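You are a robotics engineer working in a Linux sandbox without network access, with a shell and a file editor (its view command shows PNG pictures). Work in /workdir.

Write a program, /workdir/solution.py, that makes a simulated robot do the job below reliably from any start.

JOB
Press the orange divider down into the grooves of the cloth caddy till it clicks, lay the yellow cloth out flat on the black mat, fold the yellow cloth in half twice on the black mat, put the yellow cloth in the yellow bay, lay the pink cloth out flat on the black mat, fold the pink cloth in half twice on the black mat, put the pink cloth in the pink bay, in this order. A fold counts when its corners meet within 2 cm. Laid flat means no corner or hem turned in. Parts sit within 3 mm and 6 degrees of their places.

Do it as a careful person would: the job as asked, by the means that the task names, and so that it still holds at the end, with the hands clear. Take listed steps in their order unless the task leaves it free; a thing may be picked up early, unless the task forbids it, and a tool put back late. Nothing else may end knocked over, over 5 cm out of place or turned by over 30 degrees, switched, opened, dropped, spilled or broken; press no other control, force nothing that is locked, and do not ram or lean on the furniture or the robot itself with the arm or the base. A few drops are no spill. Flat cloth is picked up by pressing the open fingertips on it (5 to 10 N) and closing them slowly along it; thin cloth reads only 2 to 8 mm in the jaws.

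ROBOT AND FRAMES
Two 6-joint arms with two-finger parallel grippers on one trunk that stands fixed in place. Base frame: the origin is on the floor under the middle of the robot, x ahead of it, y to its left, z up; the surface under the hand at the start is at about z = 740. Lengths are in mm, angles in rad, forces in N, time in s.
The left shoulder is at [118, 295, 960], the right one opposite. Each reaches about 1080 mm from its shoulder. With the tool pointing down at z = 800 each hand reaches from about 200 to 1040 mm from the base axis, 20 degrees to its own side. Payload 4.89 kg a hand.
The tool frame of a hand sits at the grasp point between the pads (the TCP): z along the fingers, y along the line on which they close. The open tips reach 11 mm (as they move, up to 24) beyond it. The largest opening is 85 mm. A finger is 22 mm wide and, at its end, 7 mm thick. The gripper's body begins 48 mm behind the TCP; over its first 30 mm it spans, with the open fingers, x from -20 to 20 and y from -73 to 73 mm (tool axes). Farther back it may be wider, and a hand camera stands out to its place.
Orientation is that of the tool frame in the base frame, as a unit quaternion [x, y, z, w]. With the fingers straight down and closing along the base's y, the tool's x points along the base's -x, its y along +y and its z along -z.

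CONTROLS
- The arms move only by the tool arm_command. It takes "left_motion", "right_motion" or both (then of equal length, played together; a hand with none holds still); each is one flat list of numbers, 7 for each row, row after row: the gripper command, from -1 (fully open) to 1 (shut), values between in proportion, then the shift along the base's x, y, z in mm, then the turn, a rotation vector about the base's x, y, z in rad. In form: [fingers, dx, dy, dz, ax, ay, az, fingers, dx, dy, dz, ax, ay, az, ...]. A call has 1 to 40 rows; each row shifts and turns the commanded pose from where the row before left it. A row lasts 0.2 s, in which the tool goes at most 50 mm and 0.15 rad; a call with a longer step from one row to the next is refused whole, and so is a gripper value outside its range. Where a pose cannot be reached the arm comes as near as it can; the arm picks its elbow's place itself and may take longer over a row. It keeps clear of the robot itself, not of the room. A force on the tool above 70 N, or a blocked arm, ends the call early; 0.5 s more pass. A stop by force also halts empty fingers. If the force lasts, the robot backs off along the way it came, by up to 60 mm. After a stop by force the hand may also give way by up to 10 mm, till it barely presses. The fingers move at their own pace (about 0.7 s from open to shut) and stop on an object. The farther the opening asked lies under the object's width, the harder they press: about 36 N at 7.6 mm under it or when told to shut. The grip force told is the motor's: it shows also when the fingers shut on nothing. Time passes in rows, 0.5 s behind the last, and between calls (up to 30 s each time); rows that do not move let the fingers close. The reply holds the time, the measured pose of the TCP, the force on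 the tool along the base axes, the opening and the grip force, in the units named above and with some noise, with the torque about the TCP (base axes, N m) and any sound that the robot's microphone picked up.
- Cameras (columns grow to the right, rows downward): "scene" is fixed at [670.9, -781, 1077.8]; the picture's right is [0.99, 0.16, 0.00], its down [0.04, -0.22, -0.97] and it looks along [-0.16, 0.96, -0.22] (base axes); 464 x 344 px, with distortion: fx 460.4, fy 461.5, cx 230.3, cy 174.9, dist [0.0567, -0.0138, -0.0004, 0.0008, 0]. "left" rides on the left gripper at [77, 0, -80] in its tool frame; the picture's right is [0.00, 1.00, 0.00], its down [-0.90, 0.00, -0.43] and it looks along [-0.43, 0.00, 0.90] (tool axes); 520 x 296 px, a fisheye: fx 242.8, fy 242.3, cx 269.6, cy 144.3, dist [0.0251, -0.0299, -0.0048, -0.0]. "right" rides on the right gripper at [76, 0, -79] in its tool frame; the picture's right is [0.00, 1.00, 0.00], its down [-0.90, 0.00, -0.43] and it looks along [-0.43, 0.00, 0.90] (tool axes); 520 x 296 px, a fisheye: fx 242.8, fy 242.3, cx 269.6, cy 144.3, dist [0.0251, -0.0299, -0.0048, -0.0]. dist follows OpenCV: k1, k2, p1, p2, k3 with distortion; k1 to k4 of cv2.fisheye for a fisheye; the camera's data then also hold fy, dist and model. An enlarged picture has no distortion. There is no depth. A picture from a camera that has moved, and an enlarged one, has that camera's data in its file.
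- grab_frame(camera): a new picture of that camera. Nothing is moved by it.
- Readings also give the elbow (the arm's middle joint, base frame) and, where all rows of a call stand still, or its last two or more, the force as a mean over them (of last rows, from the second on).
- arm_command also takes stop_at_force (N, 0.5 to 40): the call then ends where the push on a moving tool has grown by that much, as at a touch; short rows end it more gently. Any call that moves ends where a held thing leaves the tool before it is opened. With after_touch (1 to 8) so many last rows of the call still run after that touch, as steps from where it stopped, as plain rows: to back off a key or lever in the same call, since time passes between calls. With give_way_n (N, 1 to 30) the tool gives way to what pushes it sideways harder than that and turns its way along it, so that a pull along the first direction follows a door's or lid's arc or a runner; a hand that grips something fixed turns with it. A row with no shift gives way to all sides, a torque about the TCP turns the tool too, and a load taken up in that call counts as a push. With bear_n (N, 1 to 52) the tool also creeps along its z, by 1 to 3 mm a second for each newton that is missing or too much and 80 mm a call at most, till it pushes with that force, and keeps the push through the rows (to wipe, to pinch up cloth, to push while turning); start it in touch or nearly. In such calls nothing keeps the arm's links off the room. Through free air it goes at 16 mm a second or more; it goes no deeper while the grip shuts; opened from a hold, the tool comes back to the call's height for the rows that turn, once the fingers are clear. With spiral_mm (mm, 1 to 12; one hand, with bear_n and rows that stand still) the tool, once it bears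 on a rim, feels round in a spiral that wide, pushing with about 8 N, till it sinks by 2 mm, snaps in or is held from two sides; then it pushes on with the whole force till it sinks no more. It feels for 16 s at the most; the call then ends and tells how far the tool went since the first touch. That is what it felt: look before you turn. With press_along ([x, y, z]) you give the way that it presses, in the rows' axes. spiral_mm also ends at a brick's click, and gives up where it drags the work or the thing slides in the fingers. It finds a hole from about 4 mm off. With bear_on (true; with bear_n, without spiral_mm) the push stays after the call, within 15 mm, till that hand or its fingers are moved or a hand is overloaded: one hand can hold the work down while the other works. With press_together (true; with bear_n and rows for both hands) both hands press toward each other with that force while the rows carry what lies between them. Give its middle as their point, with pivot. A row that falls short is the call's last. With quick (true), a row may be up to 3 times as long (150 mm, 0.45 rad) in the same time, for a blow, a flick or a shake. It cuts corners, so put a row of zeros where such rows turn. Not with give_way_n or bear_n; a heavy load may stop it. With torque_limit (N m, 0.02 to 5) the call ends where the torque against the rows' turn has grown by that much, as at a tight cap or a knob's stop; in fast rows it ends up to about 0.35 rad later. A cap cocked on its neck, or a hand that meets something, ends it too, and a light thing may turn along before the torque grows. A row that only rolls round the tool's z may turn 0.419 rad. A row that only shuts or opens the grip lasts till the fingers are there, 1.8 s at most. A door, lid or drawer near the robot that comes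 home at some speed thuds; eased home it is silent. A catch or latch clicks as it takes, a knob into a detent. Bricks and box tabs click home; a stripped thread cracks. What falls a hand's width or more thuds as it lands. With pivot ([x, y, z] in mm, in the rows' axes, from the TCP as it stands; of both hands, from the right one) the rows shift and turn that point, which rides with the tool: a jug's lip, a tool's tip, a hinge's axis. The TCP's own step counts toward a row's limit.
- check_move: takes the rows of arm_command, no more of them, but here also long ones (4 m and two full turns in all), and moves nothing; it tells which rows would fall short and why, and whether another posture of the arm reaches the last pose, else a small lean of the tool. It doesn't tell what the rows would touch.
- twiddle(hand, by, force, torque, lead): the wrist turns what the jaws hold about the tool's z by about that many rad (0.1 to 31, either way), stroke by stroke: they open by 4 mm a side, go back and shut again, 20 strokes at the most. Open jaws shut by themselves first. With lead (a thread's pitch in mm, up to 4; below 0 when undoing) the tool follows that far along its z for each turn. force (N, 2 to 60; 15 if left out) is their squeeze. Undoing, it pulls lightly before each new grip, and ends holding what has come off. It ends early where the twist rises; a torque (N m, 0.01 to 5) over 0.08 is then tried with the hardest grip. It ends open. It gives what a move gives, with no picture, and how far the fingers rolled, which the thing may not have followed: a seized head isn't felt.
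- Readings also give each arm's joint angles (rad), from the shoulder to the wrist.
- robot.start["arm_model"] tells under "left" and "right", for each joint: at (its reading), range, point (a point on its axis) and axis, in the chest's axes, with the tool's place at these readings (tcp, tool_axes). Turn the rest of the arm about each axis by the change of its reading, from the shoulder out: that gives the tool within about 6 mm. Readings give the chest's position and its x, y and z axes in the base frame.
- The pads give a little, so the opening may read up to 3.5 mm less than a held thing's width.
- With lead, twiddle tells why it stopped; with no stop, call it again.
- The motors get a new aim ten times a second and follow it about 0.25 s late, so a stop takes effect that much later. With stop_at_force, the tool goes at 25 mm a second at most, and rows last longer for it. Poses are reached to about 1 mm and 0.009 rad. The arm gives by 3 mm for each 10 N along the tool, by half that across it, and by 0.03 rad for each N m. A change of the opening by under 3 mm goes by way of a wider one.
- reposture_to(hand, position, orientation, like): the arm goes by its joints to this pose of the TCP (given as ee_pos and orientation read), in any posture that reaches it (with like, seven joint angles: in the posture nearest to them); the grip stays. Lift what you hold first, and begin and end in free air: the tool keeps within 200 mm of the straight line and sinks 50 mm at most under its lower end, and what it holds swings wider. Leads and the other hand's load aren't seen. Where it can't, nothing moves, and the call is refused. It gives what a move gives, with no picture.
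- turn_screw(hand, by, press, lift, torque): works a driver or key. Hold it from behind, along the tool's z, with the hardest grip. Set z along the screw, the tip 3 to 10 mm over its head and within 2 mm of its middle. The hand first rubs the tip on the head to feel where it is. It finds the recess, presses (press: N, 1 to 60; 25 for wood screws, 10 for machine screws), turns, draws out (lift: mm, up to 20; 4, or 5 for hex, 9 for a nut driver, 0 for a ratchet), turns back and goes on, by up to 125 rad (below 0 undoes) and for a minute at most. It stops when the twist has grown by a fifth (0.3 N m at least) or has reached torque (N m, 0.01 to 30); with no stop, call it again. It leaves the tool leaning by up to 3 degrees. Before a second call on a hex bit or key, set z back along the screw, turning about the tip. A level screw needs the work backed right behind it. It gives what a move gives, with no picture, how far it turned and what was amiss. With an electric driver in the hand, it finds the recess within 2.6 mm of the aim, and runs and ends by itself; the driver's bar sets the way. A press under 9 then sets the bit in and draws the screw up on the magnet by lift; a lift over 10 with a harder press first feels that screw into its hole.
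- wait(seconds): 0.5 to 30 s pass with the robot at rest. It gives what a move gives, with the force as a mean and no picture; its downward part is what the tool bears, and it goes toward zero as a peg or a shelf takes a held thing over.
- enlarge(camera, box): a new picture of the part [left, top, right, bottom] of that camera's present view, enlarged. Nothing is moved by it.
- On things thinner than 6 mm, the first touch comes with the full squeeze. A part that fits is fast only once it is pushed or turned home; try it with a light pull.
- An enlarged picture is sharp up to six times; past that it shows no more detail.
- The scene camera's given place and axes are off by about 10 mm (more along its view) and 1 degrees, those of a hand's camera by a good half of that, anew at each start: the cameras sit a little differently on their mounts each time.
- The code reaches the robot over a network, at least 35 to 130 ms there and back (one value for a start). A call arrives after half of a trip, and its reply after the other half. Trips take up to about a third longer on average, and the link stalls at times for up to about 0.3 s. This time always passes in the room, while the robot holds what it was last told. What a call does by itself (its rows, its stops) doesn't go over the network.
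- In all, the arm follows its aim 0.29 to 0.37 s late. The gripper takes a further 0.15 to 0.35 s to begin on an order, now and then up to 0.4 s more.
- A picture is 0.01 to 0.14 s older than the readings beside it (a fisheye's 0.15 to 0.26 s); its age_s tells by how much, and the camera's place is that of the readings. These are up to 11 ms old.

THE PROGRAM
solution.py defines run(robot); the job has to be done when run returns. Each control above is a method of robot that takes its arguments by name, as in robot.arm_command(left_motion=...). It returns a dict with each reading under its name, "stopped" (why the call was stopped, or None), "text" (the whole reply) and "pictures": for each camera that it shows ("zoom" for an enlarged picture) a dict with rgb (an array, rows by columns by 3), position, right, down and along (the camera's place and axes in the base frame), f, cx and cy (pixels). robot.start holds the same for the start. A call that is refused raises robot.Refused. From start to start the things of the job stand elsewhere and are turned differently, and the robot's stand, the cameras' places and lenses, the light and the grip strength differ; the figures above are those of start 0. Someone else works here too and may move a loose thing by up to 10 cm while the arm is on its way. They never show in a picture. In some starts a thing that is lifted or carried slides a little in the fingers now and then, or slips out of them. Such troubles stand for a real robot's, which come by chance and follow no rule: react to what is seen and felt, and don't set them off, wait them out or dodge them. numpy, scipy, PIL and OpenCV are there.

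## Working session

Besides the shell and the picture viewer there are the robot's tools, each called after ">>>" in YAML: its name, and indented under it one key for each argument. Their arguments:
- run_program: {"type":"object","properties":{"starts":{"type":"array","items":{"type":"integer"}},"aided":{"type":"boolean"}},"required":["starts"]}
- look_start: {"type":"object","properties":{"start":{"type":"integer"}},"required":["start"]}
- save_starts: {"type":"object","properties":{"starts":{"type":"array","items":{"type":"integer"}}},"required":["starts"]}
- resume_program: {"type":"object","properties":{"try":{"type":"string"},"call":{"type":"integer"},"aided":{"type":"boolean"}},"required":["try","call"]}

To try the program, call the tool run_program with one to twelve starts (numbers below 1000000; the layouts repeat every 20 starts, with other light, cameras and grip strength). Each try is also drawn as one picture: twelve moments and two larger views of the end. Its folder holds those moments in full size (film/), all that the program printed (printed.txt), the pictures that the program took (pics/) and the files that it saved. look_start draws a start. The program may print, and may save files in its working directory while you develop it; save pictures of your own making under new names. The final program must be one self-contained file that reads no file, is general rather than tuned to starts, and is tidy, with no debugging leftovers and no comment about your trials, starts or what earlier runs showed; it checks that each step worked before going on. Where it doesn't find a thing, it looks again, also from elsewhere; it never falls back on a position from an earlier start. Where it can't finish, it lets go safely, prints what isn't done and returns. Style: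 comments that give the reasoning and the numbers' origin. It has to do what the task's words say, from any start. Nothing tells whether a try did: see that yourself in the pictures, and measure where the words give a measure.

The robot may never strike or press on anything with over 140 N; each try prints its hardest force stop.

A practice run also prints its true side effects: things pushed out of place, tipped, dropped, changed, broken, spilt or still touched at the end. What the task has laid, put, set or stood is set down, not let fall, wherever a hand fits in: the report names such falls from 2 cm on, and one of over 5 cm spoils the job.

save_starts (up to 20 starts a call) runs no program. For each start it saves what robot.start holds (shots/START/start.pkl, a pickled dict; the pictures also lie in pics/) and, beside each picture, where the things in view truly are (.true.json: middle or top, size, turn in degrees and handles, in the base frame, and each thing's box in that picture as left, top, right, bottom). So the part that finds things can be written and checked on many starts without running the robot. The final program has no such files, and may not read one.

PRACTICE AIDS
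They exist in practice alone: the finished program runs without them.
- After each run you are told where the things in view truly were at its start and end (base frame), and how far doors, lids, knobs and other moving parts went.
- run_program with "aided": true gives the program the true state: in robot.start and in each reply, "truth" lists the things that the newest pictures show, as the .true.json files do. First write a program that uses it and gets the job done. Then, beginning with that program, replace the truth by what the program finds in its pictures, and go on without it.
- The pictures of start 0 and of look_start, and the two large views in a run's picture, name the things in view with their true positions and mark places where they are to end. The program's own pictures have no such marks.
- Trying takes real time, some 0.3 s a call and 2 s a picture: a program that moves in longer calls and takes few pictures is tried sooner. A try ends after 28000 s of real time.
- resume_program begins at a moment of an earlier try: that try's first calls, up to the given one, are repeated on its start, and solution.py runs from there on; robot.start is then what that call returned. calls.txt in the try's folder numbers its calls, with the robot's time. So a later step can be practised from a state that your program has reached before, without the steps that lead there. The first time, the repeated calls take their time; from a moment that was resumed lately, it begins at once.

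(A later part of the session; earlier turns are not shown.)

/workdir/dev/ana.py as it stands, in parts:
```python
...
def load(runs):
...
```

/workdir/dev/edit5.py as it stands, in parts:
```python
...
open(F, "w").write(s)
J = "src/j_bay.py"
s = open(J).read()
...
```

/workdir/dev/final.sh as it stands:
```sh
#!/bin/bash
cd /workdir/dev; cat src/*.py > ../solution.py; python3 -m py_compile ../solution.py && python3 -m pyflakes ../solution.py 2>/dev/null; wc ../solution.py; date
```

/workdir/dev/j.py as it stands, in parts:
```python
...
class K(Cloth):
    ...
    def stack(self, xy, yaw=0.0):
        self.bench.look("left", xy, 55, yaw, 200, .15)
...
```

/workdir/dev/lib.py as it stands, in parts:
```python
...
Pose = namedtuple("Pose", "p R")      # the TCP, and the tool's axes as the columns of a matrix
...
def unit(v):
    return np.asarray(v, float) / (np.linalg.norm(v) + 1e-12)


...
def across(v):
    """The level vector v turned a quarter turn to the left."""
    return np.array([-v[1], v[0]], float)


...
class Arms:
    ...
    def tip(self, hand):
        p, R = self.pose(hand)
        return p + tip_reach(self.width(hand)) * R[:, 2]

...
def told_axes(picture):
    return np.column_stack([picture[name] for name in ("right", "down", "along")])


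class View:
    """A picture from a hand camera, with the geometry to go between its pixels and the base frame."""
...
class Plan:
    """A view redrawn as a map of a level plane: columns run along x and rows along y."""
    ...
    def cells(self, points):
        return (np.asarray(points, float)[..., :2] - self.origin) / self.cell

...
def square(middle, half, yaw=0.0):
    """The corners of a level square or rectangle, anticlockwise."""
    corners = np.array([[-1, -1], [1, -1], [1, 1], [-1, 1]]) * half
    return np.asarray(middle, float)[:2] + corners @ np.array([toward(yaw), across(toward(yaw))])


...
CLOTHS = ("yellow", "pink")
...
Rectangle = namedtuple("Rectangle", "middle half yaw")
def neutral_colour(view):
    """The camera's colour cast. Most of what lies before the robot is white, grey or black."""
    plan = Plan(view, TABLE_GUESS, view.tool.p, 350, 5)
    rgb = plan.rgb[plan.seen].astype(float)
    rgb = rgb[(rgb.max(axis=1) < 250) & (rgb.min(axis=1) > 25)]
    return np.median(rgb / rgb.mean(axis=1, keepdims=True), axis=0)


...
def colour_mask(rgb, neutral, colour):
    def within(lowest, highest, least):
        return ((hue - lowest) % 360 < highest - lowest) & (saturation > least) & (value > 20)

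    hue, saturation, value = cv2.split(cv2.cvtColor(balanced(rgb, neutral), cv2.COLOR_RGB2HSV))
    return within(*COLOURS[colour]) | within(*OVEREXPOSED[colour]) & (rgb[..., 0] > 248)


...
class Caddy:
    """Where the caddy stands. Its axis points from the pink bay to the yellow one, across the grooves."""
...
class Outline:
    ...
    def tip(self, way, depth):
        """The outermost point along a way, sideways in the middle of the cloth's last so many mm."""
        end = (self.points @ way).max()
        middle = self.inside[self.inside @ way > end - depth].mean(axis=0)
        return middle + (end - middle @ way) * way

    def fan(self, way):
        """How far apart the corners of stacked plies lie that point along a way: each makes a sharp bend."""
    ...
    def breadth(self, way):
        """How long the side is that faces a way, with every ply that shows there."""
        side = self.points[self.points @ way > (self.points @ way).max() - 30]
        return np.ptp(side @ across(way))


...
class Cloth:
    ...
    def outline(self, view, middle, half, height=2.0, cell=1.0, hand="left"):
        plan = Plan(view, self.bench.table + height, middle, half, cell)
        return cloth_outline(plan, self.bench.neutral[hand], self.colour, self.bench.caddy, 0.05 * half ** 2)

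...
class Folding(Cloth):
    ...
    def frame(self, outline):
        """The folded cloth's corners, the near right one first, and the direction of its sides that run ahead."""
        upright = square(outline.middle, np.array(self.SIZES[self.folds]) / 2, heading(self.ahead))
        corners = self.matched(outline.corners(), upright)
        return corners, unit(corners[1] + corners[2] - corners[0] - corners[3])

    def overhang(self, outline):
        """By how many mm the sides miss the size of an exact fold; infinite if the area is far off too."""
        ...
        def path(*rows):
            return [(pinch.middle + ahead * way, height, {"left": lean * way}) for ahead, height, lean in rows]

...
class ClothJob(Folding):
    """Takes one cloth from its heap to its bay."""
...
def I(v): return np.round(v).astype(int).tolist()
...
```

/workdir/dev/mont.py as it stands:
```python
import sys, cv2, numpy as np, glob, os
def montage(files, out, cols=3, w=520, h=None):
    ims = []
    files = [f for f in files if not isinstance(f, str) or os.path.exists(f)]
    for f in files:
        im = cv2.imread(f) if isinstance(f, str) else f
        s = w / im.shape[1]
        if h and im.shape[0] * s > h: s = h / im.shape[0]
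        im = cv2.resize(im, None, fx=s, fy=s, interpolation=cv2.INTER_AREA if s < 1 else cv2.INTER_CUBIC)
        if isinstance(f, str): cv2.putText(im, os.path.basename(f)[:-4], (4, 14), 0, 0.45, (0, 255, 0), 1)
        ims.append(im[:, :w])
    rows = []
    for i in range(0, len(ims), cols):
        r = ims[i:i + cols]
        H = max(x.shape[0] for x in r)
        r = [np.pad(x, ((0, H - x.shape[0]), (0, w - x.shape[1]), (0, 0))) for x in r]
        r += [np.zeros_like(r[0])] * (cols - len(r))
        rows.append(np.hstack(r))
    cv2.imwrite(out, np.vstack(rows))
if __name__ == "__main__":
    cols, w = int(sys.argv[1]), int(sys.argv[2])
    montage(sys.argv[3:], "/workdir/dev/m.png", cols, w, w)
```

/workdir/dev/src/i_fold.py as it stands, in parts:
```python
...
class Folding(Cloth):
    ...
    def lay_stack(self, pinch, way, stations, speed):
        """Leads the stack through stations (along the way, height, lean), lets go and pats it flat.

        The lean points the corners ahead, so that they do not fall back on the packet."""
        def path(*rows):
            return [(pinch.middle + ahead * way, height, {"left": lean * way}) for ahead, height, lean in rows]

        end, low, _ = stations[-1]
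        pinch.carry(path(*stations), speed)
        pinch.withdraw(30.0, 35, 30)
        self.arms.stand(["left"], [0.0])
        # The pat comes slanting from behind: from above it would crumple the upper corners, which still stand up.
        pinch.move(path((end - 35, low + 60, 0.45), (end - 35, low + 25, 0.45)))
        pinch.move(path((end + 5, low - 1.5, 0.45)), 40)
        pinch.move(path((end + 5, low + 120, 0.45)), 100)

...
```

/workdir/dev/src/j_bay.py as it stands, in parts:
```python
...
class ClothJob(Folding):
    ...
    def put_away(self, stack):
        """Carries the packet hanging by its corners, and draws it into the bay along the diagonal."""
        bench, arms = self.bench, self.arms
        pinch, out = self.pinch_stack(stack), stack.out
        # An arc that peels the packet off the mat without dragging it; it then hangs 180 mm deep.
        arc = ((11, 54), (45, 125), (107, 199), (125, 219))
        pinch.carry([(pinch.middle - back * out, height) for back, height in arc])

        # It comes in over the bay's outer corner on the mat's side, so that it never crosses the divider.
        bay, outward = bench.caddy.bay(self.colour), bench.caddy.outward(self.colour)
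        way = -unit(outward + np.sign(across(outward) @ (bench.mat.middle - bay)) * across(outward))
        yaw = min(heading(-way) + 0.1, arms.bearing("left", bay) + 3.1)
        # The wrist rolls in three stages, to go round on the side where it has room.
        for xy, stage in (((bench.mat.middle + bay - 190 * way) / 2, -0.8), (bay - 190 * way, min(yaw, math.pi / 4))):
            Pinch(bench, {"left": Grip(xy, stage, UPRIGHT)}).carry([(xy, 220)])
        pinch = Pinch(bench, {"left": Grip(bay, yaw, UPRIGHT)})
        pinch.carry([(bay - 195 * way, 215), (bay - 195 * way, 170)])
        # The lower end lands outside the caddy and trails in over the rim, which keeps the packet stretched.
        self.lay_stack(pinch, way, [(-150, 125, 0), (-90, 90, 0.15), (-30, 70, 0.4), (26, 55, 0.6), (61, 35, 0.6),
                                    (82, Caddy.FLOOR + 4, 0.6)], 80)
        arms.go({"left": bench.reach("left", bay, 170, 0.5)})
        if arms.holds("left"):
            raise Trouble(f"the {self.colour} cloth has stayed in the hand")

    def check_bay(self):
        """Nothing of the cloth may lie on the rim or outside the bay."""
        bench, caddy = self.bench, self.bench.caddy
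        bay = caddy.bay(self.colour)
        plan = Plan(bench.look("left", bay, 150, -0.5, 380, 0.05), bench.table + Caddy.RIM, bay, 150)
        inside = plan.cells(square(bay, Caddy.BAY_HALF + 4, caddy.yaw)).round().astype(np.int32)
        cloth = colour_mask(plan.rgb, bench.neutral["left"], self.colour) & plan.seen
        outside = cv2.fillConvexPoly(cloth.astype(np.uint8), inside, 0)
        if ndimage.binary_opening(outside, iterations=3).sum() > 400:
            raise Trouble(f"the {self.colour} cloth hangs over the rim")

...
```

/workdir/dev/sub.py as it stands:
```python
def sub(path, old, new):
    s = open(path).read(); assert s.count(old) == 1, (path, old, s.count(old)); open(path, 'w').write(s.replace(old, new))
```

```bash
cd /workdir/dev && cat > uv.py <<'E'
from lib import *
import json, glob, os
def uview(p, opening=85.0):
    pic = json.load(open(p[:-4] + '.json'))
    pic = {k: np.array(v, float) if isinstance(v, list) else v for k, v in pic.items()}
    pic['rgb'] = cv2.imread(p)[:, :, ::-1].copy()
    A = told_axes(pic); C = np.array([[0, 1, 0], [-0.903, 0, -0.43], [-0.43, 0, 0.903]]).T
    R = A @ C.T; tool = Pose(pic['position'] - R @ [77, 0, -80], R)
    return View(pic, np.concatenate([A.T @ (pic['position'] - tool.p), np.zeros(3)]), tool, opening)
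def seqs(d):
    P = sorted(glob.glob(d + '/pics/*.png'))
    rights = [i for i, p in enumerate(P) if p.endswith('right.png') and int(os.path.basename(p)[:3]) > 150]
    neutral = neutral_colour(uview(d + '/pics/001_left.png'))
    for col, i in zip(CLOTHS, rights):
        r = dict(col=col, neutral=neutral, strip=P[i - 5], packet=[P[i - 2]], close=[P[i + 2]]); j = i + 4
        if j + 2 < len(P) and P[j + 1].endswith('zoom.png'): r['packet'].append(P[j]); r['close'].append(P[j + 1]); j += 3
        r['bay'] = P[j]; yield r
class B: mat = Rectangle(np.array([730., 330]), np.array([200., 200]), 0.0); arms = None; table = 740.; caddy = Caddy([730, 0], 0.0)
if __name__ == '__main__':
  import sys
  for d in sorted(glob.glob(f'/workdir/runs/{sys.argv[1]}_*')):
    for r in seqs(d):
        b = B(); b.neutral = {'left': r['neutral']}; c = ClothJob(b, r['col']); c.folds = 1
        s = f"{d[-3:]} {r['col'][0]} strip {c.overhang(c.outline(uview(r['strip']), [700, 245], 210)):.0f}"; c.folds = 2
        for pk, cl in zip(r['packet'], r['close']):
            o = c.outline(uview(pk), [640, 265], 160, 4); along = c.frame(o)[1]; out = unit(along + across(along))
            n = c.outline(uview(cl), o.tip(out, 5) - 42 * out, 55, 1, 0.25)
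            s += f" | sides {I([o.breadth(w) for w in (along, -along, across(along), -across(along))])} fan {n.fan(out):.0f}"
        bay = b.caddy.bay(r['col']); plan = Plan(uview(r['bay']), 740 + Caddy.RIM, bay, 150)
        inside = plan.cells(square(bay, Caddy.BAY_HALF + 4, 0)).round().astype(np.int32)
        cloth = colour_mask(plan.rgb, r['neutral'], r['col'])
        a = [ndimage.binary_opening(cv2.fillConvexPoly(m.astype(np.uint8), inside, 0), iterations=3).sum() for m in (cloth & plan.seen, cloth)]
        print(s, 'outside', *a)
E
python uv.py 056; python uv.py 050
```

```text
608 y strip 8 | sides [161, 153, 157, 160] fan 16 | sides [154, 153, 153, 158] fan 18 outside 0 0
608 p strip 10 | sides [163, 153, 155, 156] fan 11 outside 0 0
609 y strip 11 | sides [164, 156, 158, 159] fan 12 outside 0 0
609 p strip 11 | sides [165, 155, 158, 158] fan 21 | sides [156, 156, 152, 160] fan 0 outside 0 0
610 y strip 2 | sides [158, 150, 150, 152] fan 18 outside 141 396
610 p strip 3 | sides [147, 142, 146, 142] fan 4 outside 386 386
611 y strip 7 | sides [156, 153, 156, 157] fan 18 outside 0 0
611 p strip 8 | sides [161, 153, 156, 159] fan 15 outside 0 0
612 y strip 2 | sides [156, 149, 155, 153] fan 21 | sides [151, 150, 153, 153] fan 51 outside 0 0
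612 p strip 2 | sides [155, 151, 151, 152] fan 8 outside 0 0
613 y strip 6 | sides [160, 151, 157, 157] fan 23 | sides [155, 151, 155, 156] fan 35 outside 0 0
613 p strip 6 | sides [162, 153, 155, 156] fan 19 | sides [159, 155, 150, 156] fan 6 outside 0 0
614 y strip 7 | sides [157, 154, 155, 158] fan 17 outside 0 0
614 p strip 8 | sides [161, 152, 155, 156] fan 17 outside 0 0
615 y strip 7 | sides [164, 151, 158, 157] fan 29 | sides [157, 151, 156, 156] fan 22 outside 0 0
615 p strip 7 | sides [159, 152, 154, 157] fan 10 outside 0 0
616 y strip 4 | sides [157, 151, 151, 155] fan 17 outside 0 0
616 p strip 4 | sides [156, 151, 151, 153] fan 6 outside 0 0
617 y strip 12 | sides [165, 151, 156, 156] fan 12 outside 0 0
617 p strip 12 | sides [160, 155, 159, 158] fan 8 outside 0 0
618 y strip 7 | sides [162, 154, 153, 154] fan 10 outside 0 0
618 p strip 7 | sides [162, 152, 158, 156] fan 23 | sides [156, 152, 152, 156] fan 14 outside 0 0
619 y strip 24 | sides [171, 162, 167, 166] fan 22 | sides [162, 162, 162, 166] fan 14 outside 0 0
619 p strip 23 | sides [170, 164, 165, 166] fan 20 outside 0 0
552 y strip 8 | sides [162, 154, 155, 157] fan 21 | sides [154, 155, 152, 157] fan 18 outside 0 0
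552 p strip 8 | sides [162, 154, 154, 157] fan 10 outside 0 0
553 y strip 2 | sides [160, 149, 150, 151] fan 18 outside 0 0
553 p strip 1 | sides [156, 149, 151, 153] fan 10 outside 0 0
554 y strip 4 | sides [155, 147, 151, 151] fan 23 | sides [148, 148, 148, 152] fan 7 outside 0 0
554 p strip 4 | sides [152, 148, 148, 151] fan 7 outside 0 0
555 y strip 14 | sides [161, 158, 160, 163] fan 18 outside 0 0
555 p strip 16 | sides [168, 159, 158, 162] fan 9 outside 0 0
556 y strip 10 | sides [160, 153, 154, 158] fan 10 outside 0 0
556 p strip 9 | sides [127, 153, 157, 153] fan 68 | sides [97, 90, 100, 80] fan 34 outside 88 88
557 y strip 1 | sides [157, 148, 152, 153] fan 20 | sides [151, 148, 150, 153] fan 16 outside 0 0
557 p strip 3 | sides [154, 150, 152, 152] fan 11 outside 0 0
558 y strip 5 | sides [154, 147, 148, 150] fan 10 outside 0 0
558 p strip 2 | sides [150, 148, 150, 153] fan 13 outside 0 0
559 y strip 11 | sides [166, 154, 158, 158] fan 22 | sides [156, 156, 156, 159] fan 10 outside 0 0
559 p strip 10 | sides [165, 156, 160, 159] fan 21 | sides [157, 158, 153, 159] fan 5 outside 0 0
560 y strip 4 | sides [155, 147, 147, 151] fan 10 outside 0 0
560 p strip 5 | sides [154, 148, 148, 149] fan 13 outside 0 0
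561 y strip 6 | sides [158, 154, 155, 157] fan 19 outside 0 0
561 p strip 6 | sides [164, 152, 153, 154] fan 13 outside 0 0
562 y strip 2 | sides [159, 149, 153, 153] fan 23 | sides [150, 149, 148, 153] fan 16 outside 0 0
562 p strip 2 | sides [151, 150, 155, 154] fan 17 outside 0 0
563 y strip 11 | sides [160, 154, 157, 157] fan 22 | sides [155, 154, 154, 158] fan 44 outside 0 0
563 p strip 8 | sides [162, 152, 154, 156] fan 9 outside 0 0
```

```bash
cd /workdir/dev && python ana.py 049 bay:Q released:Q 2>&1 | cut -c1-200; cat sub.py; python - <<'E'
from sub import sub
E
grep -n "22" src/i_fold.py
```

```text
bay Q18 10 [ 1.6  5.7  1.  -0.4 -1.7  4.  -0.7 -3.5  7.5  1.1  2.  11. ] S 16.2 [14, 17, 20, 27, 32]
bay Q22 10 [ 1.6  4.4  1.   1.4 -0.9  4.5 -2.7 -5.7  6.5  0.   1.5  9. ] S 12.7 [13, 15, 17, 17, 18]
released Q18 11 [ 6.2  1.1  5.  -0.2  0.2 10.  -2.1 -1.9 18.  -3.7  1.2 23. ] S 46.1 [24, 27, 29, 41, 267]
released Q22 11 [ 4.8  1.8  8.   1.8  1.6 13.  -2.3 -2.8 19.  -2.7  0.5 26. ] S 20.1 [24, 25, 25, 26, 29]
def sub(path, old, new):
    s = open(path).read(); assert s.count(old) == 1, (path, old, s.count(old)); open(path, 'w').write(s.replace(old, new))
63:        """The hands take the middles of the near and the far hem, the 22 mm wide fingers just inside them."""
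76:        pinch.carry([(start + 32 * aside, self.HANGING), (end + 220 * aside, self.HANGING)])
161:        Wide open, 22 mm behind the tip, the fingers straddle the stack and reach the mat, so that
163:        pinch = Pinch(self.bench, {"left": Grip(stack.tip - 22.0 * stack.out, heading(-stack.out), UPRIGHT)})
```

```bash
cd /workdir/dev && cp ../runs/056_start610/solution.py good_056.py && python - <<'E'
from sub import sub
sub('src/i_fold.py', '''        Wide open, 22 mm behind the tip, the fingers straddle the stack and reach the mat, so that
        they sweep every ply together."""''', '''        The open fingers must straddle the stack and reach the mat, to sweep every ply together. They
        go as far behind the tip as that allows, because the plies creep by some mm when the wrist rolls."""''')
sub('src/i_fold.py', 'stack.tip - 22.0 * stack.out', 'stack.tip - 26.0 * stack.out')
sub('src/i_fold.py', 'path((end + 5, low - 1.5, 0.45))', 'path((end + 7, low - 1.5, 0.45))')
sub('src/i_fold.py', 'path((end + 5, low + 120, 0.45))', 'path((end + 7, low + 120, 0.45))')
sub('src/j_bay.py', '''(26, 55, 0.6), (61, 35, 0.6),
                                    (82, Caddy.FLOOR + 4, 0.6)]''', '''(23, 55, 0.6), (58, 35, 0.6),
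                                    (79, Caddy.FLOOR + 4, 0.6)]''')
sub('src/j_bay.py', '''        if ndimage.binary_opening(outside, iterations=3).sum() > 400:''', '''        if ndimage.binary_opening(outside, iterations=3).sum() > 60:        # mm2, about a corner's last 8 mm''')
E
./final.sh; diff ../solution.py good_056.py
```

```text
 1461  8765 74628 ../solution.py
1336,1338c1336,1338
<         The open fingers must straddle the stack and reach the mat, to sweep every ply together. They
<         go as far behind the tip as that allows, because the plies creep by some mm when the wrist rolls."""
<         pinch = Pinch(self.bench, {"left": Grip(stack.tip - 26.0 * stack.out, heading(-stack.out), UPRIGHT)})
---
>         Wide open, 22 mm behind the tip, the fingers straddle the stack and reach the mat, so that
>         they sweep every ply together."""
>         pinch = Pinch(self.bench, {"left": Grip(stack.tip - 22.0 * stack.out, heading(-stack.out), UPRIGHT)})
1356,1357c1356,1357
<         pinch.move(path((end + 7, low - 1.5, 0.45)), 40)
<         pinch.move(path((end + 7, low + 120, 0.45)), 100)
---
>         pinch.move(path((end + 5, low - 1.5, 0.45)), 40)
>         pinch.move(path((end + 5, low + 120, 0.45)), 100)
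1409,1410c1409,1410
<         self.lay_stack(pinch, way, [(-150, 125, 0), (-90, 90, 0.15), (-30, 70, 0.4), (23, 55, 0.6), (58, 35, 0.6),
<                                     (79, Caddy.FLOOR + 4, 0.6)], 80)
---
>         self.lay_stack(pinch, way, [(-150, 125, 0), (-90, 90, 0.15), (-30, 70, 0.4), (26, 55, 0.6), (61, 35, 0.6),
>                                     (82, Caddy.FLOOR + 4, 0.6)], 80)
1423c1423
<         if ndimage.binary_opening(outside, iterations=3).sum() > 60:        # mm2, about a corner's last 8 mm
---
>         if ndimage.binary_opening(outside, iterations=3).sum() > 400:
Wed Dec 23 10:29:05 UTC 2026
```

>>> run_program:
  starts: [620,621,622,623,624,625,626,627,628,629,630,631]

```text
start 620: the program ran to its end; ended at 778 s after 514 calls; force stops 0; side effects: none; picture: runs/060_start620/film.png
truly, at the start (base frame, mm): handled divider middle [620.0, -181.0, 788.0], turned 3.0 degrees; yellow cloth middle [630.0, 671.0, 755.0], its own corners [[554.0, 775.0, 747.0], [554.0, 568.0, 744.0], [705.0, 582.0, 741.0], [712.0, 776.0, 741.0]], 36% lying open; black mat top [730.0, 330.0, 740.0], turned 90.0 degrees; yellow bay top [828.0, 0.0, 744.0], turned 90.0 degrees; pink cloth middle [831.0, 671.0, 754.0], its own corners [[723.0, 769.0, 743.0], [744.0, 578.0, 741.0], [887.0, 573.0, 741.0], [900.0, 764.0, 741.0]], 37% lying open; pink bay top [632.0, 0.0, 744.0], turned 90.0 degrees; cloth caddy middle [730.0, 0.0, 760.0], turned -90.0 degrees; divider stand middle [620.0, -181.0, 751.0], turned 3.0 degrees
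truly, at the end (base frame, mm): handled divider middle [731.0, -1.0, 789.0], turned 91.0 degrees; yellow cloth middle [811.0, -13.0, 752.0], its own corners [[739.0, -79.0, 745.0], [734.0, -75.0, 745.0], [738.0, -81.0, 749.0], [738.0, -87.0, 751.0]], 25% lying open; black mat top [730.0, 330.0, 740.0], turned 90.0 degrees; yellow bay top [829.0, -1.0, 744.0], turned 90.0 degrees; pink cloth middle [638.0, -16.0, 748.0], its own corners [[718.0, -85.0, 748.0], [714.0, -85.0, 749.0], [706.0, -85.0, 749.0], [714.0, -81.0, 751.0]], 27% lying open; pink bay top [633.0, -2.0, 744.0], turned 90.0 degrees; silicone spacer middle [380.0, -305.0, 749.0], turned -90.0 degrees; silicone spacer middle [392.0, -355.0, 749.0], turned -90.0 degrees; divider stand middle [620.0, -180.0, 751.0], turned 4.0 degrees; carriage plate middle [540.0, -370.0, 762.0], turned -90.0 degrees; carriage rest middle [540.0, -370.0, 747.0], turned -90.0 degrees; silicone spacer middle [380.0, -405.0, 749.0], turned -90.0 degrees; silicone spacer middle [392.0, -455.0, 749.0], turned -90.0 degrees; belt clamp middle [380.0, -530.0, 749.0], turned -96.0 degrees; cloth caddy middle [731.0, -1.0, 760.0], turned -90.0 degrees
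The job is done.

start 621: the program ran to its end; ended at 594 s after 393 calls; force stops 0; side effects: none; picture: runs/060_start621/film.png
truly, at the start (base frame, mm): handled divider middle [673.0, -190.0, 788.0], turned 20.0 degrees; yellow cloth middle [630.0, 671.0, 755.0], its own corners [[554.0, 775.0, 747.0], [554.0, 568.0, 744.0], [705.0, 582.0, 741.0], [712.0, 776.0, 741.0]], 36% lying open; black mat top [730.0, 330.0, 740.0], turned 90.0 degrees; yellow bay top [828.0, 0.0, 744.0], turned 90.0 degrees; pink cloth middle [831.0, 671.0, 754.0], its own corners [[723.0, 769.0, 743.0], [744.0, 578.0, 741.0], [887.0, 573.0, 741.0], [900.0, 764.0, 741.0]], 37% lying open; pink bay top [632.0, 0.0, 744.0], turned 90.0 degrees; cloth caddy middle [730.0, 0.0, 760.0], turned -90.0 degrees; divider stand middle [673.0, -190.0, 751.0], turned 20.0 degrees; silicone spacer middle [380.0, -305.0, 749.0], turned -90.0 degrees; carriage plate middle [540.0, -370.0, 762.0], turned -90.0 degrees
truly, at the end (base frame, mm): handled divider middle [730.0, 0.0, 789.0], turned 90.0 degrees; yellow cloth middle [808.0, -13.0, 751.0], its own corners [[743.0, -89.0, 745.0], [733.0, -68.0, 745.0], [736.0, -79.0, 746.0], [737.0, -87.0, 755.0]], 25% lying open; black mat top [730.0, 330.0, 740.0], turned 90.0 degrees; yellow bay top [828.0, 0.0, 744.0], turned 90.0 degrees; pink cloth middle [640.0, -15.0, 751.0], its own corners [[719.0, -83.0, 749.0], [714.0, -87.0, 749.0], [708.0, -84.0, 753.0], [719.0, -75.0, 748.0]], 26% lying open; pink bay top [632.0, 0.0, 744.0], turned 90.0 degrees; silicone spacer middle [380.0, -305.0, 749.0], turned -90.0 degrees; silicone spacer middle [392.0, -355.0, 749.0], turned -90.0 degrees; carriage plate middle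 [540.0, -370.0, 762.0], turned -90.0 degrees; carriage rest middle [540.0, -370.0, 747.0], turned -90.0 degrees; silicone spacer middle [380.0, -405.0, 749.0], turned -90.0 degrees; divider stand middle [673.0, -190.0, 751.0], turned 20.0 degrees; silicone spacer middle [392.0, -455.0, 749.0], turned -90.0 degrees; belt clamp middle [380.0, -530.0, 749.0], turned -96.0 degrees; cloth caddy middle [730.0, 0.0, 760.0], turned -90.0 degrees
The job is done.

start 622: the program ran to its end; ended at 692 s after 439 calls; force stops 0; side effects: none; picture: runs/060_start622/film.png
truly, at the start (base frame, mm): handled divider middle [620.0, -191.0, 788.0], turned 12.0 degrees; yellow cloth middle [630.0, 671.0, 755.0], its own corners [[554.0, 775.0, 747.0], [554.0, 568.0, 744.0], [705.0, 582.0, 741.0], [712.0, 776.0, 741.0]], 36% lying open; black mat top [730.0, 330.0, 740.0], turned 90.0 degrees; yellow bay top [828.0, 0.0, 744.0], turned 90.0 degrees; pink cloth middle [831.0, 671.0, 754.0], its own corners [[723.0, 769.0, 743.0], [744.0, 578.0, 741.0], [887.0, 573.0, 741.0], [900.0, 764.0, 741.0]], 37% lying open; pink bay top [632.0, 0.0, 744.0], turned 90.0 degrees; cloth caddy middle [730.0, 0.0, 760.0], turned -90.0 degrees; divider stand middle [620.0, -191.0, 751.0], turned 12.0 degrees
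truly, at the end (base frame, mm): handled divider middle [730.0, 0.0, 789.0], turned 90.0 degrees; yellow cloth middle [824.0, -6.0, 749.0], its own corners [[751.0, -82.0, 745.0], [744.0, -69.0, 747.0], [745.0, -64.0, 749.0], [747.0, -71.0, 751.0]], 28% lying open; black mat top [730.0, 330.0, 740.0], turned 90.0 degrees; yellow bay top [828.0, 0.0, 744.0], turned 90.0 degrees; pink cloth middle [639.0, -2.0, 749.0], its own corners [[702.0, -83.0, 745.0], [698.0, -83.0, 746.0], [696.0, -83.0, 748.0], [701.0, -83.0, 749.0]], 26% lying open; pink bay top [632.0, 0.0, 744.0], turned 90.0 degrees; silicone spacer middle [380.0, -305.0, 749.0], turned -90.0 degrees; silicone spacer middle [392.0, -355.0, 749.0], turned -90.0 degrees; divider stand middle [620.0, -191.0, 751.0], turned 12.0 degrees; carriage plate middle [540.0, -370.0, 762.0], turned -90.0 degrees; carriage rest middle [540.0, -370.0, 747.0], turned -90.0 degrees; silicone spacer middle [380.0, -405.0, 749.0], turned -90.0 degrees; silicone spacer middle [392.0, -455.0, 749.0], turned -90.0 degrees; belt clamp middle [380.0, -530.0, 749.0], turned -96.0 degrees; cloth caddy middle [730.0, 0.0, 760.0], turned -90.0 degrees
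The job is done.

start 623: the program ran to its end; ended at 618 s after 407 calls; force stops 0; side effects: none; picture: runs/060_start623/film.png
truly, at the start (base frame, mm): handled divider middle [780.0, -194.0, 788.0], turned 11.0 degrees; yellow cloth middle [630.0, 671.0, 755.0], its own corners [[554.0, 775.0, 747.0], [554.0, 568.0, 744.0], [705.0, 582.0, 741.0], [712.0, 776.0, 741.0]], 36% lying open; black mat top [730.0, 330.0, 740.0], turned 90.0 degrees; yellow bay top [828.0, 0.0, 744.0], turned 90.0 degrees; pink cloth middle [831.0, 671.0, 754.0], its own corners [[723.0, 769.0, 743.0], [744.0, 578.0, 741.0], [887.0, 573.0, 741.0], [900.0, 764.0, 741.0]], 37% lying open; pink bay top [632.0, 0.0, 744.0], turned 90.0 degrees; cloth caddy middle [730.0, 0.0, 760.0], turned -90.0 degrees; divider stand middle [780.0, -194.0, 751.0], turned 11.0 degrees; silicone spacer middle [380.0, -305.0, 749.0], turned -90.0 degrees; carriage plate middle [540.0, -370.0, 762.0], turned -90.0 degrees
truly, at the end (base frame, mm): handled divider middle [732.0, 0.0, 789.0], turned 90.0 degrees; yellow cloth middle [823.0, -6.0, 749.0], its own corners [[744.0, -77.0, 745.0], [747.0, -76.0, 749.0], [747.0, -68.0, 751.0], [754.0, -78.0, 752.0]], 26% lying open; black mat top [730.0, 330.0, 740.0], turned 90.0 degrees; yellow bay top [830.0, 0.0, 744.0], turned 90.0 degrees; pink cloth middle [634.0, -8.0, 749.0], its own corners [[704.0, -82.0, 745.0], [701.0, -86.0, 745.0], [696.0, -85.0, 747.0], [701.0, -86.0, 748.0]], 27% lying open; pink bay top [634.0, -1.0, 744.0], turned 90.0 degrees; silicone spacer middle [380.0, -305.0, 749.0], turned -90.0 degrees; silicone spacer middle [392.0, -355.0, 749.0], turned -90.0 degrees; carriage plate middle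 [540.0, -370.0, 762.0], turned -90.0 degrees; carriage rest middle [540.0, -370.0, 747.0], turned -90.0 degrees; silicone spacer middle [380.0, -405.0, 749.0], turned -90.0 degrees; silicone spacer middle [392.0, -455.0, 749.0], turned -90.0 degrees; belt clamp middle [380.0, -530.0, 749.0], turned -96.0 degrees; divider stand middle [780.0, -194.0, 751.0], turned 11.0 degrees; cloth caddy middle [732.0, 0.0, 760.0], turned -90.0 degrees
The job is done.

start 624: the program ran to its end; ended at 737 s after 485 calls; force stops 0; side effects: none; picture: runs/060_start624/film.png
truly, at the start (base frame, mm): handled divider middle [726.0, -195.0, 788.0], turned -13.0 degrees; yellow cloth middle [630.0, 671.0, 755.0], its own corners [[554.0, 775.0, 747.0], [554.0, 568.0, 744.0], [705.0, 582.0, 741.0], [712.0, 776.0, 741.0]], 36% lying open; black mat top [730.0, 330.0, 740.0], turned 90.0 degrees; yellow bay top [828.0, 0.0, 744.0], turned 90.0 degrees; pink cloth middle [831.0, 671.0, 754.0], its own corners [[723.0, 769.0, 743.0], [744.0, 578.0, 741.0], [887.0, 573.0, 741.0], [900.0, 764.0, 741.0]], 37% lying open; pink bay top [632.0, 0.0, 744.0], turned 90.0 degrees; cloth caddy middle [730.0, 0.0, 760.0], turned -90.0 degrees; divider stand middle [726.0, -195.0, 751.0], turned -13.0 degrees; silicone spacer middle [380.0, -305.0, 749.0], turned -90.0 degrees
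truly, at the end (base frame, mm): handled divider middle [732.0, 1.0, 789.0], turned 90.0 degrees; yellow cloth middle [823.0, -7.0, 748.0], its own corners [[747.0, -84.0, 745.0], [744.0, -75.0, 749.0], [746.0, -63.0, 752.0], [749.0, -70.0, 753.0]], 27% lying open; black mat top [730.0, 330.0, 740.0], turned 90.0 degrees; yellow bay top [830.0, 1.0, 744.0], turned 90.0 degrees; pink cloth middle [634.0, -8.0, 748.0], its own corners [[711.0, -79.0, 748.0], [704.0, -84.0, 746.0], [700.0, -82.0, 748.0], [705.0, -80.0, 749.0]], 27% lying open; pink bay top [634.0, 1.0, 744.0], turned 90.0 degrees; silicone spacer middle [380.0, -305.0, 749.0], turned -90.0 degrees; silicone spacer middle [392.0, -355.0, 749.0], turned -90.0 degrees; carriage plate middle [540.0, -370.0, 762.0], turned -90.0 degrees; silicone spacer middle [380.0, -405.0, 749.0], turned -90.0 degrees; silicone spacer middle [392.0, -455.0, 749.0], turned -90.0 degrees; divider stand middle [726.0, -194.0, 751.0], turned -13.0 degrees; belt clamp middle [380.0, -530.0, 749.0], turned -96.0 degrees; cloth caddy middle [732.0, 1.0, 760.0], turned -90.0 degrees
The job is done.

start 625: the program ran to its end; ended at 700 s after 440 calls; force stops 0; side effects: none; picture: runs/060_start625/film.png
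truly, at the start (base frame, mm): handled divider middle [632.0, -184.0, 788.0], turned 22.0 degrees; yellow cloth middle [630.0, 671.0, 755.0], its own corners [[554.0, 775.0, 747.0], [554.0, 568.0, 744.0], [705.0, 582.0, 741.0], [712.0, 776.0, 741.0]], 36% lying open; black mat top [730.0, 330.0, 740.0], turned 90.0 degrees; yellow bay top [828.0, 0.0, 744.0], turned 90.0 degrees; pink cloth middle [831.0, 671.0, 754.0], its own corners [[723.0, 769.0, 743.0], [744.0, 578.0, 741.0], [887.0, 573.0, 741.0], [900.0, 764.0, 741.0]], 37% lying open; pink bay top [632.0, 0.0, 744.0], turned 90.0 degrees; cloth caddy middle [730.0, 0.0, 760.0], turned -90.0 degrees; divider stand middle [632.0, -184.0, 751.0], turned 22.0 degrees
truly, at the end (base frame, mm): handled divider middle [761.0, -29.0, 789.0], turned 95.0 degrees; yellow cloth middle [850.0, -27.0, 749.0], its own corners [[786.0, -110.0, 745.0], [782.0, -103.0, 749.0], [785.0, -101.0, 751.0], [789.0, -108.0, 753.0]], 27% lying open; black mat top [730.0, 330.0, 740.0], turned 90.0 degrees; yellow bay top [858.0, -20.0, 744.0], turned 95.0 degrees; pink cloth middle [655.0, -27.0, 758.0], its own corners [[730.0, -97.0, 748.0], [728.0, -95.0, 750.0], [721.0, -99.0, 752.0], [732.0, -88.0, 750.0]], 20% lying open; pink bay top [663.0, -37.0, 744.0], turned 95.0 degrees; silicone spacer middle [380.0, -305.0, 749.0], turned -90.0 degrees; silicone spacer middle [392.0, -355.0, 749.0], turned -90.0 degrees; carriage plate middle [540.0, -370.0, 762.0], turned -90.0 degrees; carriage rest middle [540.0, -370.0, 747.0], turned -90.0 degrees; divider stand middle [632.0, -184.0, 751.0], turned 22.0 degrees; silicone spacer middle [380.0, -405.0, 749.0], turned -90.0 degrees; silicone spacer middle [392.0, -455.0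, 749.0], turned -90.0 degrees; belt clamp middle [380.0, -530.0, 749.0], turned -96.0 degrees; cloth caddy middle [761.0, -29.0, 760.0], turned -85.0 degrees
Stopped because the pink cloth hangs over the rim. Not done: folding the pink cloth and putting it away.

start 626: the program ran to its end; ended at 739 s after 466 calls; force stops 0; side effects: none; picture: runs/060_start626/film.png
truly, at the start (base frame, mm): handled divider middle [607.0, -171.0, 788.0], turned -6.0 degrees; yellow cloth middle [630.0, 671.0, 755.0], its own corners [[554.0, 775.0, 747.0], [554.0, 568.0, 744.0], [705.0, 582.0, 741.0], [712.0, 776.0, 741.0]], 36% lying open; black mat top [730.0, 330.0, 740.0], turned 90.0 degrees; yellow bay top [828.0, 0.0, 744.0], turned 90.0 degrees; pink cloth middle [831.0, 671.0, 754.0], its own corners [[723.0, 769.0, 743.0], [744.0, 578.0, 741.0], [887.0, 573.0, 741.0], [900.0, 764.0, 741.0]], 37% lying open; pink bay top [632.0, 0.0, 744.0], turned 90.0 degrees; cloth caddy middle [730.0, 0.0, 760.0], turned -90.0 degrees; divider stand middle [607.0, -171.0, 751.0], turned -6.0 degrees
truly, at the end (base frame, mm): handled divider middle [731.0, 1.0, 789.0], turned 90.0 degrees; yellow cloth middle [810.0, -9.0, 751.0], its own corners [[745.0, -86.0, 748.0], [735.0, -70.0, 745.0], [735.0, -75.0, 751.0], [739.0, -82.0, 758.0]], 26% lying open; black mat top [730.0, 330.0, 740.0], turned 90.0 degrees; yellow bay top [829.0, 1.0, 744.0], turned 90.0 degrees; pink cloth middle [635.0, -8.0, 748.0], its own corners [[708.0, -86.0, 746.0], [702.0, -88.0, 745.0], [693.0, -84.0, 749.0], [704.0, -77.0, 753.0]], 27% lying open; pink bay top [633.0, 1.0, 744.0], turned 90.0 degrees; silicone spacer middle [380.0, -305.0, 749.0], turned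 -90.0 degrees; silicone spacer middle [392.0, -355.0, 749.0], turned -90.0 degrees; divider stand middle [607.0, -170.0, 751.0], turned -5.0 degrees; carriage plate middle [540.0, -370.0, 762.0], turned -90.0 degrees; carriage rest middle [540.0, -370.0, 747.0], turned -90.0 degrees; silicone spacer middle [380.0, -405.0, 749.0], turned -90.0 degrees; silicone spacer middle [392.0, -455.0, 749.0], turned -90.0 degrees; belt clamp middle [380.0, -530.0, 749.0], turned -96.0 degrees; cloth caddy middle [731.0, 1.0, 760.0], turned -90.0 degrees
The job is done.

start 627: the program ran to its end; ended at 638 s after 407 calls; force stops 0; side effects: none; picture: runs/060_start627/film.png
truly, at the start (base frame, mm): handled divider middle [612.0, -169.0, 788.0], turned 1.0 degrees; yellow cloth middle [630.0, 671.0, 755.0], its own corners [[554.0, 775.0, 747.0], [553.0, 568.0, 744.0], [705.0, 582.0, 741.0], [712.0, 776.0, 741.0]], 36% lying open; black mat top [730.0, 330.0, 740.0], turned 90.0 degrees; yellow bay top [828.0, 0.0, 744.0], turned 90.0 degrees; pink cloth middle [831.0, 671.0, 754.0], its own corners [[723.0, 769.0, 743.0], [744.0, 579.0, 741.0], [886.0, 574.0, 741.0], [900.0, 764.0, 741.0]], 37% lying open; pink bay top [632.0, 0.0, 744.0], turned 90.0 degrees; cloth caddy middle [730.0, 0.0, 760.0], turned -90.0 degrees; divider stand middle [612.0, -169.0, 751.0], turned 1.0 degrees
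truly, at the end (base frame, mm): handled divider middle [731.0, 1.0, 789.0], turned 90.0 degrees; yellow cloth middle [811.0, -14.0, 751.0], its own corners [[744.0, -86.0, 750.0], [735.0, -73.0, 745.0], [737.0, -78.0, 748.0], [737.0, -84.0, 752.0]], 25% lying open; black mat top [730.0, 330.0, 740.0], turned 90.0 degrees; yellow bay top [829.0, 1.0, 744.0], turned 90.0 degrees; pink cloth middle [641.0, 0.0, 748.0], its own corners [[710.0, -79.0, 747.0], [705.0, -82.0, 746.0], [699.0, -76.0, 750.0], [707.0, -75.0, 751.0]], 27% lying open; pink bay top [633.0, 1.0, 744.0], turned 90.0 degrees; silicone spacer middle [380.0, -305.0, 749.0], turned -90.0 degrees; silicone spacer middle [392.0, -355.0, 749.0], turned -90.0 degrees; divider stand middle [612.0, -170.0, 751.0], turned 1.0 degrees; carriage plate middle [540.0, -370.0, 762.0], turned -90.0 degrees; carriage rest middle [540.0, -370.0, 747.0], turned -90.0 degrees; silicone spacer middle [380.0, -405.0, 749.0], turned -90.0 degrees; silicone spacer middle [392.0, -455.0, 749.0], turned -90.0 degrees; belt clamp middle [380.0, -530.0, 749.0], turned -96.0 degrees; cloth caddy middle [731.0, 1.0, 760.0], turned -90.0 degrees
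The job is done.

start 628: the program ran to its end; ended at 688 s after 448 calls; force stops 0; side effects: none; picture: runs/060_start628/film.png
truly, at the start (base frame, mm): handled divider middle [648.0, -204.0, 788.0], turned -6.0 degrees; yellow cloth middle [630.0, 671.0, 755.0], its own corners [[554.0, 775.0, 747.0], [554.0, 568.0, 744.0], [705.0, 582.0, 741.0], [712.0, 776.0, 741.0]], 36% lying open; black mat top [730.0, 330.0, 740.0], turned 90.0 degrees; yellow bay top [828.0, 0.0, 744.0], turned 90.0 degrees; pink cloth middle [831.0, 671.0, 754.0], its own corners [[723.0, 769.0, 743.0], [744.0, 578.0, 741.0], [887.0, 573.0, 741.0], [900.0, 764.0, 741.0]], 37% lying open; pink bay top [632.0, 0.0, 744.0], turned 90.0 degrees; cloth caddy middle [730.0, 0.0, 760.0], turned -90.0 degrees; divider stand middle [648.0, -204.0, 751.0], turned -6.0 degrees
truly, at the end (base frame, mm): handled divider middle [730.0, 0.0, 789.0], turned 90.0 degrees; yellow cloth middle [820.0, 0.0, 751.0], its own corners [[756.0, -80.0, 745.0], [744.0, -69.0, 745.0], [746.0, -68.0, 750.0], [751.0, -74.0, 750.0]], 26% lying open; black mat top [730.0, 330.0, 740.0], turned 90.0 degrees; yellow bay top [828.0, 0.0, 744.0], turned 90.0 degrees; pink cloth middle [626.0, -7.0, 752.0], its own corners [[703.0, -67.0, 745.0], [706.0, -71.0, 747.0], [703.0, -73.0, 750.0], [710.0, -66.0, 749.0]], 24% lying open; pink bay top [632.0, 0.0, 744.0], turned 90.0 degrees; silicone spacer middle [380.0, -305.0, 749.0], turned -90.0 degrees; silicone spacer middle [392.0, -355.0, 749.0], turned -90.0 degrees; carriage plate middle [540.0, -370.0, 762.0], turned -90.0 degrees; silicone spacer middle [380.0, -405.0, 749.0], turned -90.0 degrees; divider stand middle [648.0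, -204.0, 751.0], turned -5.0 degrees; silicone spacer middle [392.0, -455.0, 749.0], turned -90.0 degrees; belt clamp middle [380.0, -530.0, 749.0], turned -96.0 degrees; cloth caddy middle [730.0, 0.0, 760.0], turned -90.0 degrees
The job is done.

start 629: the program ran to its end; ended at 315 s after 222 calls; force stops 0; side effects: none; picture: runs/060_start629/film.png
truly, at the start (base frame, mm): handled divider middle [644.0, -168.0, 788.0], turned -18.0 degrees; yellow cloth middle [630.0, 671.0, 755.0], its own corners [[554.0, 775.0, 747.0], [554.0, 568.0, 744.0], [705.0, 582.0, 741.0], [712.0, 776.0, 741.0]], 36% lying open; black mat top [730.0, 330.0, 740.0], turned 90.0 degrees; yellow bay top [828.0, 0.0, 744.0], turned 90.0 degrees; pink cloth middle [831.0, 671.0, 754.0], its own corners [[723.0, 769.0, 743.0], [744.0, 578.0, 741.0], [887.0, 573.0, 741.0], [900.0, 764.0, 741.0]], 37% lying open; pink bay top [632.0, 0.0, 744.0], turned 90.0 degrees; cloth caddy middle [730.0, 0.0, 760.0], turned -90.0 degrees; divider stand middle [644.0, -168.0, 751.0], turned -18.0 degrees
truly, at the end (base frame, mm): handled divider middle [731.0, 0.0, 789.0], turned 90.0 degrees; yellow cloth middle [684.0, 250.0, 743.0], its own corners [[556.0, 342.0, 748.0], [519.0, 295.0, 741.0], [819.0, 327.0, 741.0], [822.0, 329.0, 742.0]], 52% lying open; black mat top [730.0, 330.0, 740.0], turned 90.0 degrees; yellow bay top [829.0, 0.0, 744.0], turned 90.0 degrees; pink cloth middle [831.0, 670.0, 754.0], its own corners [[723.0, 769.0, 743.0], [747.0, 572.0, 741.0], [887.0, 573.0, 741.0], [900.0, 764.0, 741.0]], 38% lying open; pink bay top [633.0, 0.0, 744.0], turned 90.0 degrees; silicone spacer middle [380.0, -305.0, 749.0], turned -90.0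 degrees; silicone spacer middle [392.0, -355.0, 749.0], turned -90.0 degrees; carriage plate middle [540.0, -370.0, 762.0], turned -90.0 degrees; silicone spacer middle [380.0, -405.0, 749.0], turned -90.0 degrees; divider stand middle [644.0, -168.0, 751.0], turned -18.0 degrees; silicone spacer middle [392.0, -455.0, 749.0], turned -90.0 degrees; belt clamp middle [380.0, -530.0, 749.0], turned -96.0 degrees; cloth caddy middle [731.0, 0.0, 760.0], turned -90.0 degrees
Stopped because the yellow cloth does not lie as it should when folded. Not done: folding the yellow cloth and putting it away; folding the pink cloth and putting it away.

start 630: the program ran to its end; ended at 697 s after 468 calls; force stops 0; side effects: none; picture: runs/060_start630/film.png
truly, at the start (base frame, mm): handled divider middle [707.0, -206.0, 788.0], turned -4.0 degrees; yellow cloth middle [630.0, 671.0, 755.0], its own corners [[554.0, 775.0, 747.0], [553.0, 568.0, 744.0], [705.0, 582.0, 741.0], [712.0, 776.0, 741.0]], 36% lying open; black mat top [730.0, 330.0, 740.0], turned 90.0 degrees; yellow bay top [828.0, 0.0, 744.0], turned 90.0 degrees; pink cloth middle [831.0, 671.0, 754.0], its own corners [[723.0, 769.0, 743.0], [744.0, 579.0, 741.0], [886.0, 574.0, 741.0], [900.0, 764.0, 741.0]], 37% lying open; pink bay top [632.0, 0.0, 744.0], turned 90.0 degrees; cloth caddy middle [730.0, 0.0, 760.0], turned -90.0 degrees
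truly, at the end (base frame, mm): handled divider middle [730.0, 0.0, 789.0], turned 90.0 degrees; yellow cloth middle [818.0, -5.0, 748.0], its own corners [[749.0, -89.0, 745.0], [742.0, -75.0, 746.0], [742.0, -67.0, 749.0], [746.0, -71.0, 753.0]], 27% lying open; black mat top [730.0, 330.0, 740.0], turned 90.0 degrees; yellow bay top [828.0, 0.0, 744.0], turned 90.0 degrees; pink cloth middle [642.0, -15.0, 749.0], its own corners [[715.0, -80.0, 752.0], [712.0, -85.0, 749.0], [710.0, -85.0, 751.0], [716.0, -84.0, 755.0]], 27% lying open; pink bay top [632.0, -1.0, 744.0], turned 90.0 degrees; silicone spacer middle [380.0, -305.0, 749.0], turned -90.0 degrees; silicone spacer middle [392.0, -355.0, 749.0], turned -90.0 degrees; carriage plate middle [540.0, -370.0, 762.0], turned -90.0 degrees; carriage rest middle [540.0, -370.0, 747.0], turned -90.0 degrees; silicone spacer middle [380.0, -405.0, 749.0], turned -90.0 degrees; silicone spacer middle [392.0, -455.0, 749.0], turned -90.0 degrees; divider stand middle [707.0, -206.0, 751.0], turned -4.0 degrees; belt clamp middle [380.0, -530.0, 749.0], turned -96.0 degrees; cloth caddy middle [730.0, 0.0, 760.0], turned -90.0 degrees
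The job is done.

start 631: the program ran to its end; ended at 733 s after 478 calls; force stops 0; side effects: none; picture: runs/060_start631/film.png
truly, at the start (base frame, mm): handled divider middle [750.0, -177.0, 788.0], turned -26.0 degrees; yellow cloth middle [630.0, 671.0, 755.0], its own corners [[554.0, 775.0, 747.0], [554.0, 568.0, 744.0], [705.0, 582.0, 741.0], [712.0, 776.0, 741.0]], 36% lying open; black mat top [730.0, 330.0, 740.0], turned 90.0 degrees; yellow bay top [828.0, 0.0, 744.0], turned 90.0 degrees; pink cloth middle [831.0, 671.0, 754.0], its own corners [[723.0, 769.0, 743.0], [744.0, 578.0, 741.0], [887.0, 573.0, 741.0], [900.0, 764.0, 741.0]], 37% lying open; pink bay top [632.0, 0.0, 744.0], turned 90.0 degrees; cloth caddy middle [730.0, 0.0, 760.0], turned -90.0 degrees; divider stand middle [750.0, -177.0, 751.0], turned -26.0 degrees
truly, at the end (base frame, mm): handled divider middle [733.0, 1.0, 789.0], turned 90.0 degrees; yellow cloth middle [826.0, -4.0, 749.0], its own corners [[749.0, -74.0, 745.0], [747.0, -68.0, 746.0], [747.0, -63.0, 748.0], [750.0, -70.0, 754.0]], 26% lying open; black mat top [730.0, 330.0, 740.0], turned 90.0 degrees; yellow bay top [831.0, 1.0, 744.0], turned 90.0 degrees; pink cloth middle [639.0, -5.0, 749.0], its own corners [[708.0, -78.0, 748.0], [700.0, -84.0, 745.0], [700.0, -84.0, 747.0], [707.0, -84.0, 748.0]], 26% lying open; pink bay top [635.0, 1.0, 744.0], turned 90.0 degrees; silicone spacer middle [380.0, -305.0, 749.0], turned -90.0 degrees; silicone spacer middle [392.0, -355.0, 749.0], turned -90.0 degrees; carriage plate middle [540.0, -370.0, 762.0], turned -90.0 degrees; carriage rest middle [540.0, -370.0, 747.0], turned -90.0 degrees; silicone spacer middle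 [380.0, -405.0, 749.0], turned -90.0 degrees; silicone spacer middle [392.0, -455.0, 749.0], turned -90.0 degrees; divider stand middle [750.0, -177.0, 751.0], turned -26.0 degrees; belt clamp middle [380.0, -530.0, 749.0], turned -96.0 degrees; cloth caddy middle [733.0, 1.0, 760.0], turned -90.0 degrees
The job is done.
```

```bash
cd /workdir/dev; ls ../runs/060_start625/pics | grep png | tail -32 | tr '\n' ' '; echo; ls ../runs/060_start629/pics | grep png | tail -12 | tr '\n' ' '; echo; tail -48 ../runs/060_start629/calls.txt | tr '\n' ';'; echo;  tail -52 ../runs/060_start625/calls.txt | tr '\n' ';'; python mont.py 4 400 $(ls ../runs/060_start625/pics/*.png | tail -7 | sed -n '2p;4p;6p;7p') $(ls ../runs/060_start629/pics/*.png | tail -4)
```

```text
207_left.png 234_zoom.png 237_zoom.png 238_right.png 242_zoom.png 247_zoom.png 253_left.png 275_zoom.png 279_zoom.png 285_left.png 311_zoom.png 314_left.png 318_zoom.png 321_left.png 331_zoom.png 335_left.png 344_zoom.png 347_left.png 358_zoom.png 361_left.png 371_zoom.png 381_left.png 407_zoom.png 411_zoom.png 419_left.png 443_zoom.png 446_zoom.png 447_right.png 450_zoom.png 455_zoom.png 461_left.png 489_zoom.png 
131_left.png 143_zoom.png 147_left.png 158_zoom.png 168_left.png 198_zoom.png 201_zoom.png 211_left.png 237_zoom.png 241_left.png 251_left.png 255_zoom.png 
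175 246.3 s arm_command;176 247.4 s wait;177 248.3 s arm_command;178 249.4 s wait;179 249.5 s grab_frame;180 250.6 s arm_command;181 251.7 s wait;182 253.8 s arm_command;183 254.9 s wait;184 261.2 s arm_command;185 262.4 s wait;186 263.2 s arm_command;187 264.4 s wait;188 265.2 s arm_command;189 266.4 s wait;190 267.2 s arm_command;191 269.3 s arm_command;192 270.5 s wait;193 272.6 s arm_command;194 273.7 s wait;195 274.6 s arm_command;196 275.8 s arm_command;197 277.1 s arm_command;198 278.2 s wait;199 282.6 s arm_command;200 283.7 s wait;201 286.8 s arm_command;202 287.9 s wait;203 288.0 s enlarge;204 291.1 s arm_command;205 292.3 s wait;206 292.3 s grab_frame;207 293.6 s arm_command;208 295.1 s arm_command;209 296.2 s wait;210 297.3 s arm_command;211 298.4 s wait;212 299.7 s arm_command;213 300.8 s wait;214 302.9 s arm_command;215 304.0 s wait;216 304.1 s grab_frame;217 307.3 s arm_command;218 308.4 s wait;219 308.5 s enlarge;220 310.9 s arm_command;221 311.8 s arm_command;222 315.1 s arm_command;
389 608.7 s arm_command;390 609.9 s wait;391 611.2 s arm_command;392 614.8 s arm_command;393 618.2 s arm_command;394 619.4 s wait;395 619.5 s enlarge;396 621.9 s arm_command;397 623.1 s wait;398 623.2 s enlarge;399 623.3 s grab_frame;400 624.4 s arm_command;401 625.6 s wait;402 625.8 s enlarge;403 628.6 s arm_command;404 631.0 s arm_command;405 632.2 s wait;406 632.4 s enlarge;407 635.2 s arm_command;408 636.3 s arm_command;409 637.5 s wait;410 638.5 s arm_command;411 639.7 s wait;412 639.8 s grab_frame;413 641.2 s arm_command;414 643.3 s arm_command;415 644.5 s wait;416 648.3 s arm_command;417 649.5 s wait;418 650.6 s arm_command;419 651.8 s wait;420 655.2 s arm_command;421 658.5 s arm_command;422 661.7 s arm_command;423 665.2 s arm_command;424 670.5 s arm_command;425 671.8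 s wait;426 674.1 s arm_command;427 675.4 s wait;428 676.7 s arm_command;429 677.9 s wait;430 679.1 s arm_command;431 680.6 s arm_command;432 682.2 s arm_command;433 684.3 s arm_command;434 686.4 s arm_command;435 687.6 s wait;436 691.4 s arm_command;437 693.8 s arm_command;438 695.0 s wait;439 695.1 s enlarge;440 699.7 s arm_command;
```

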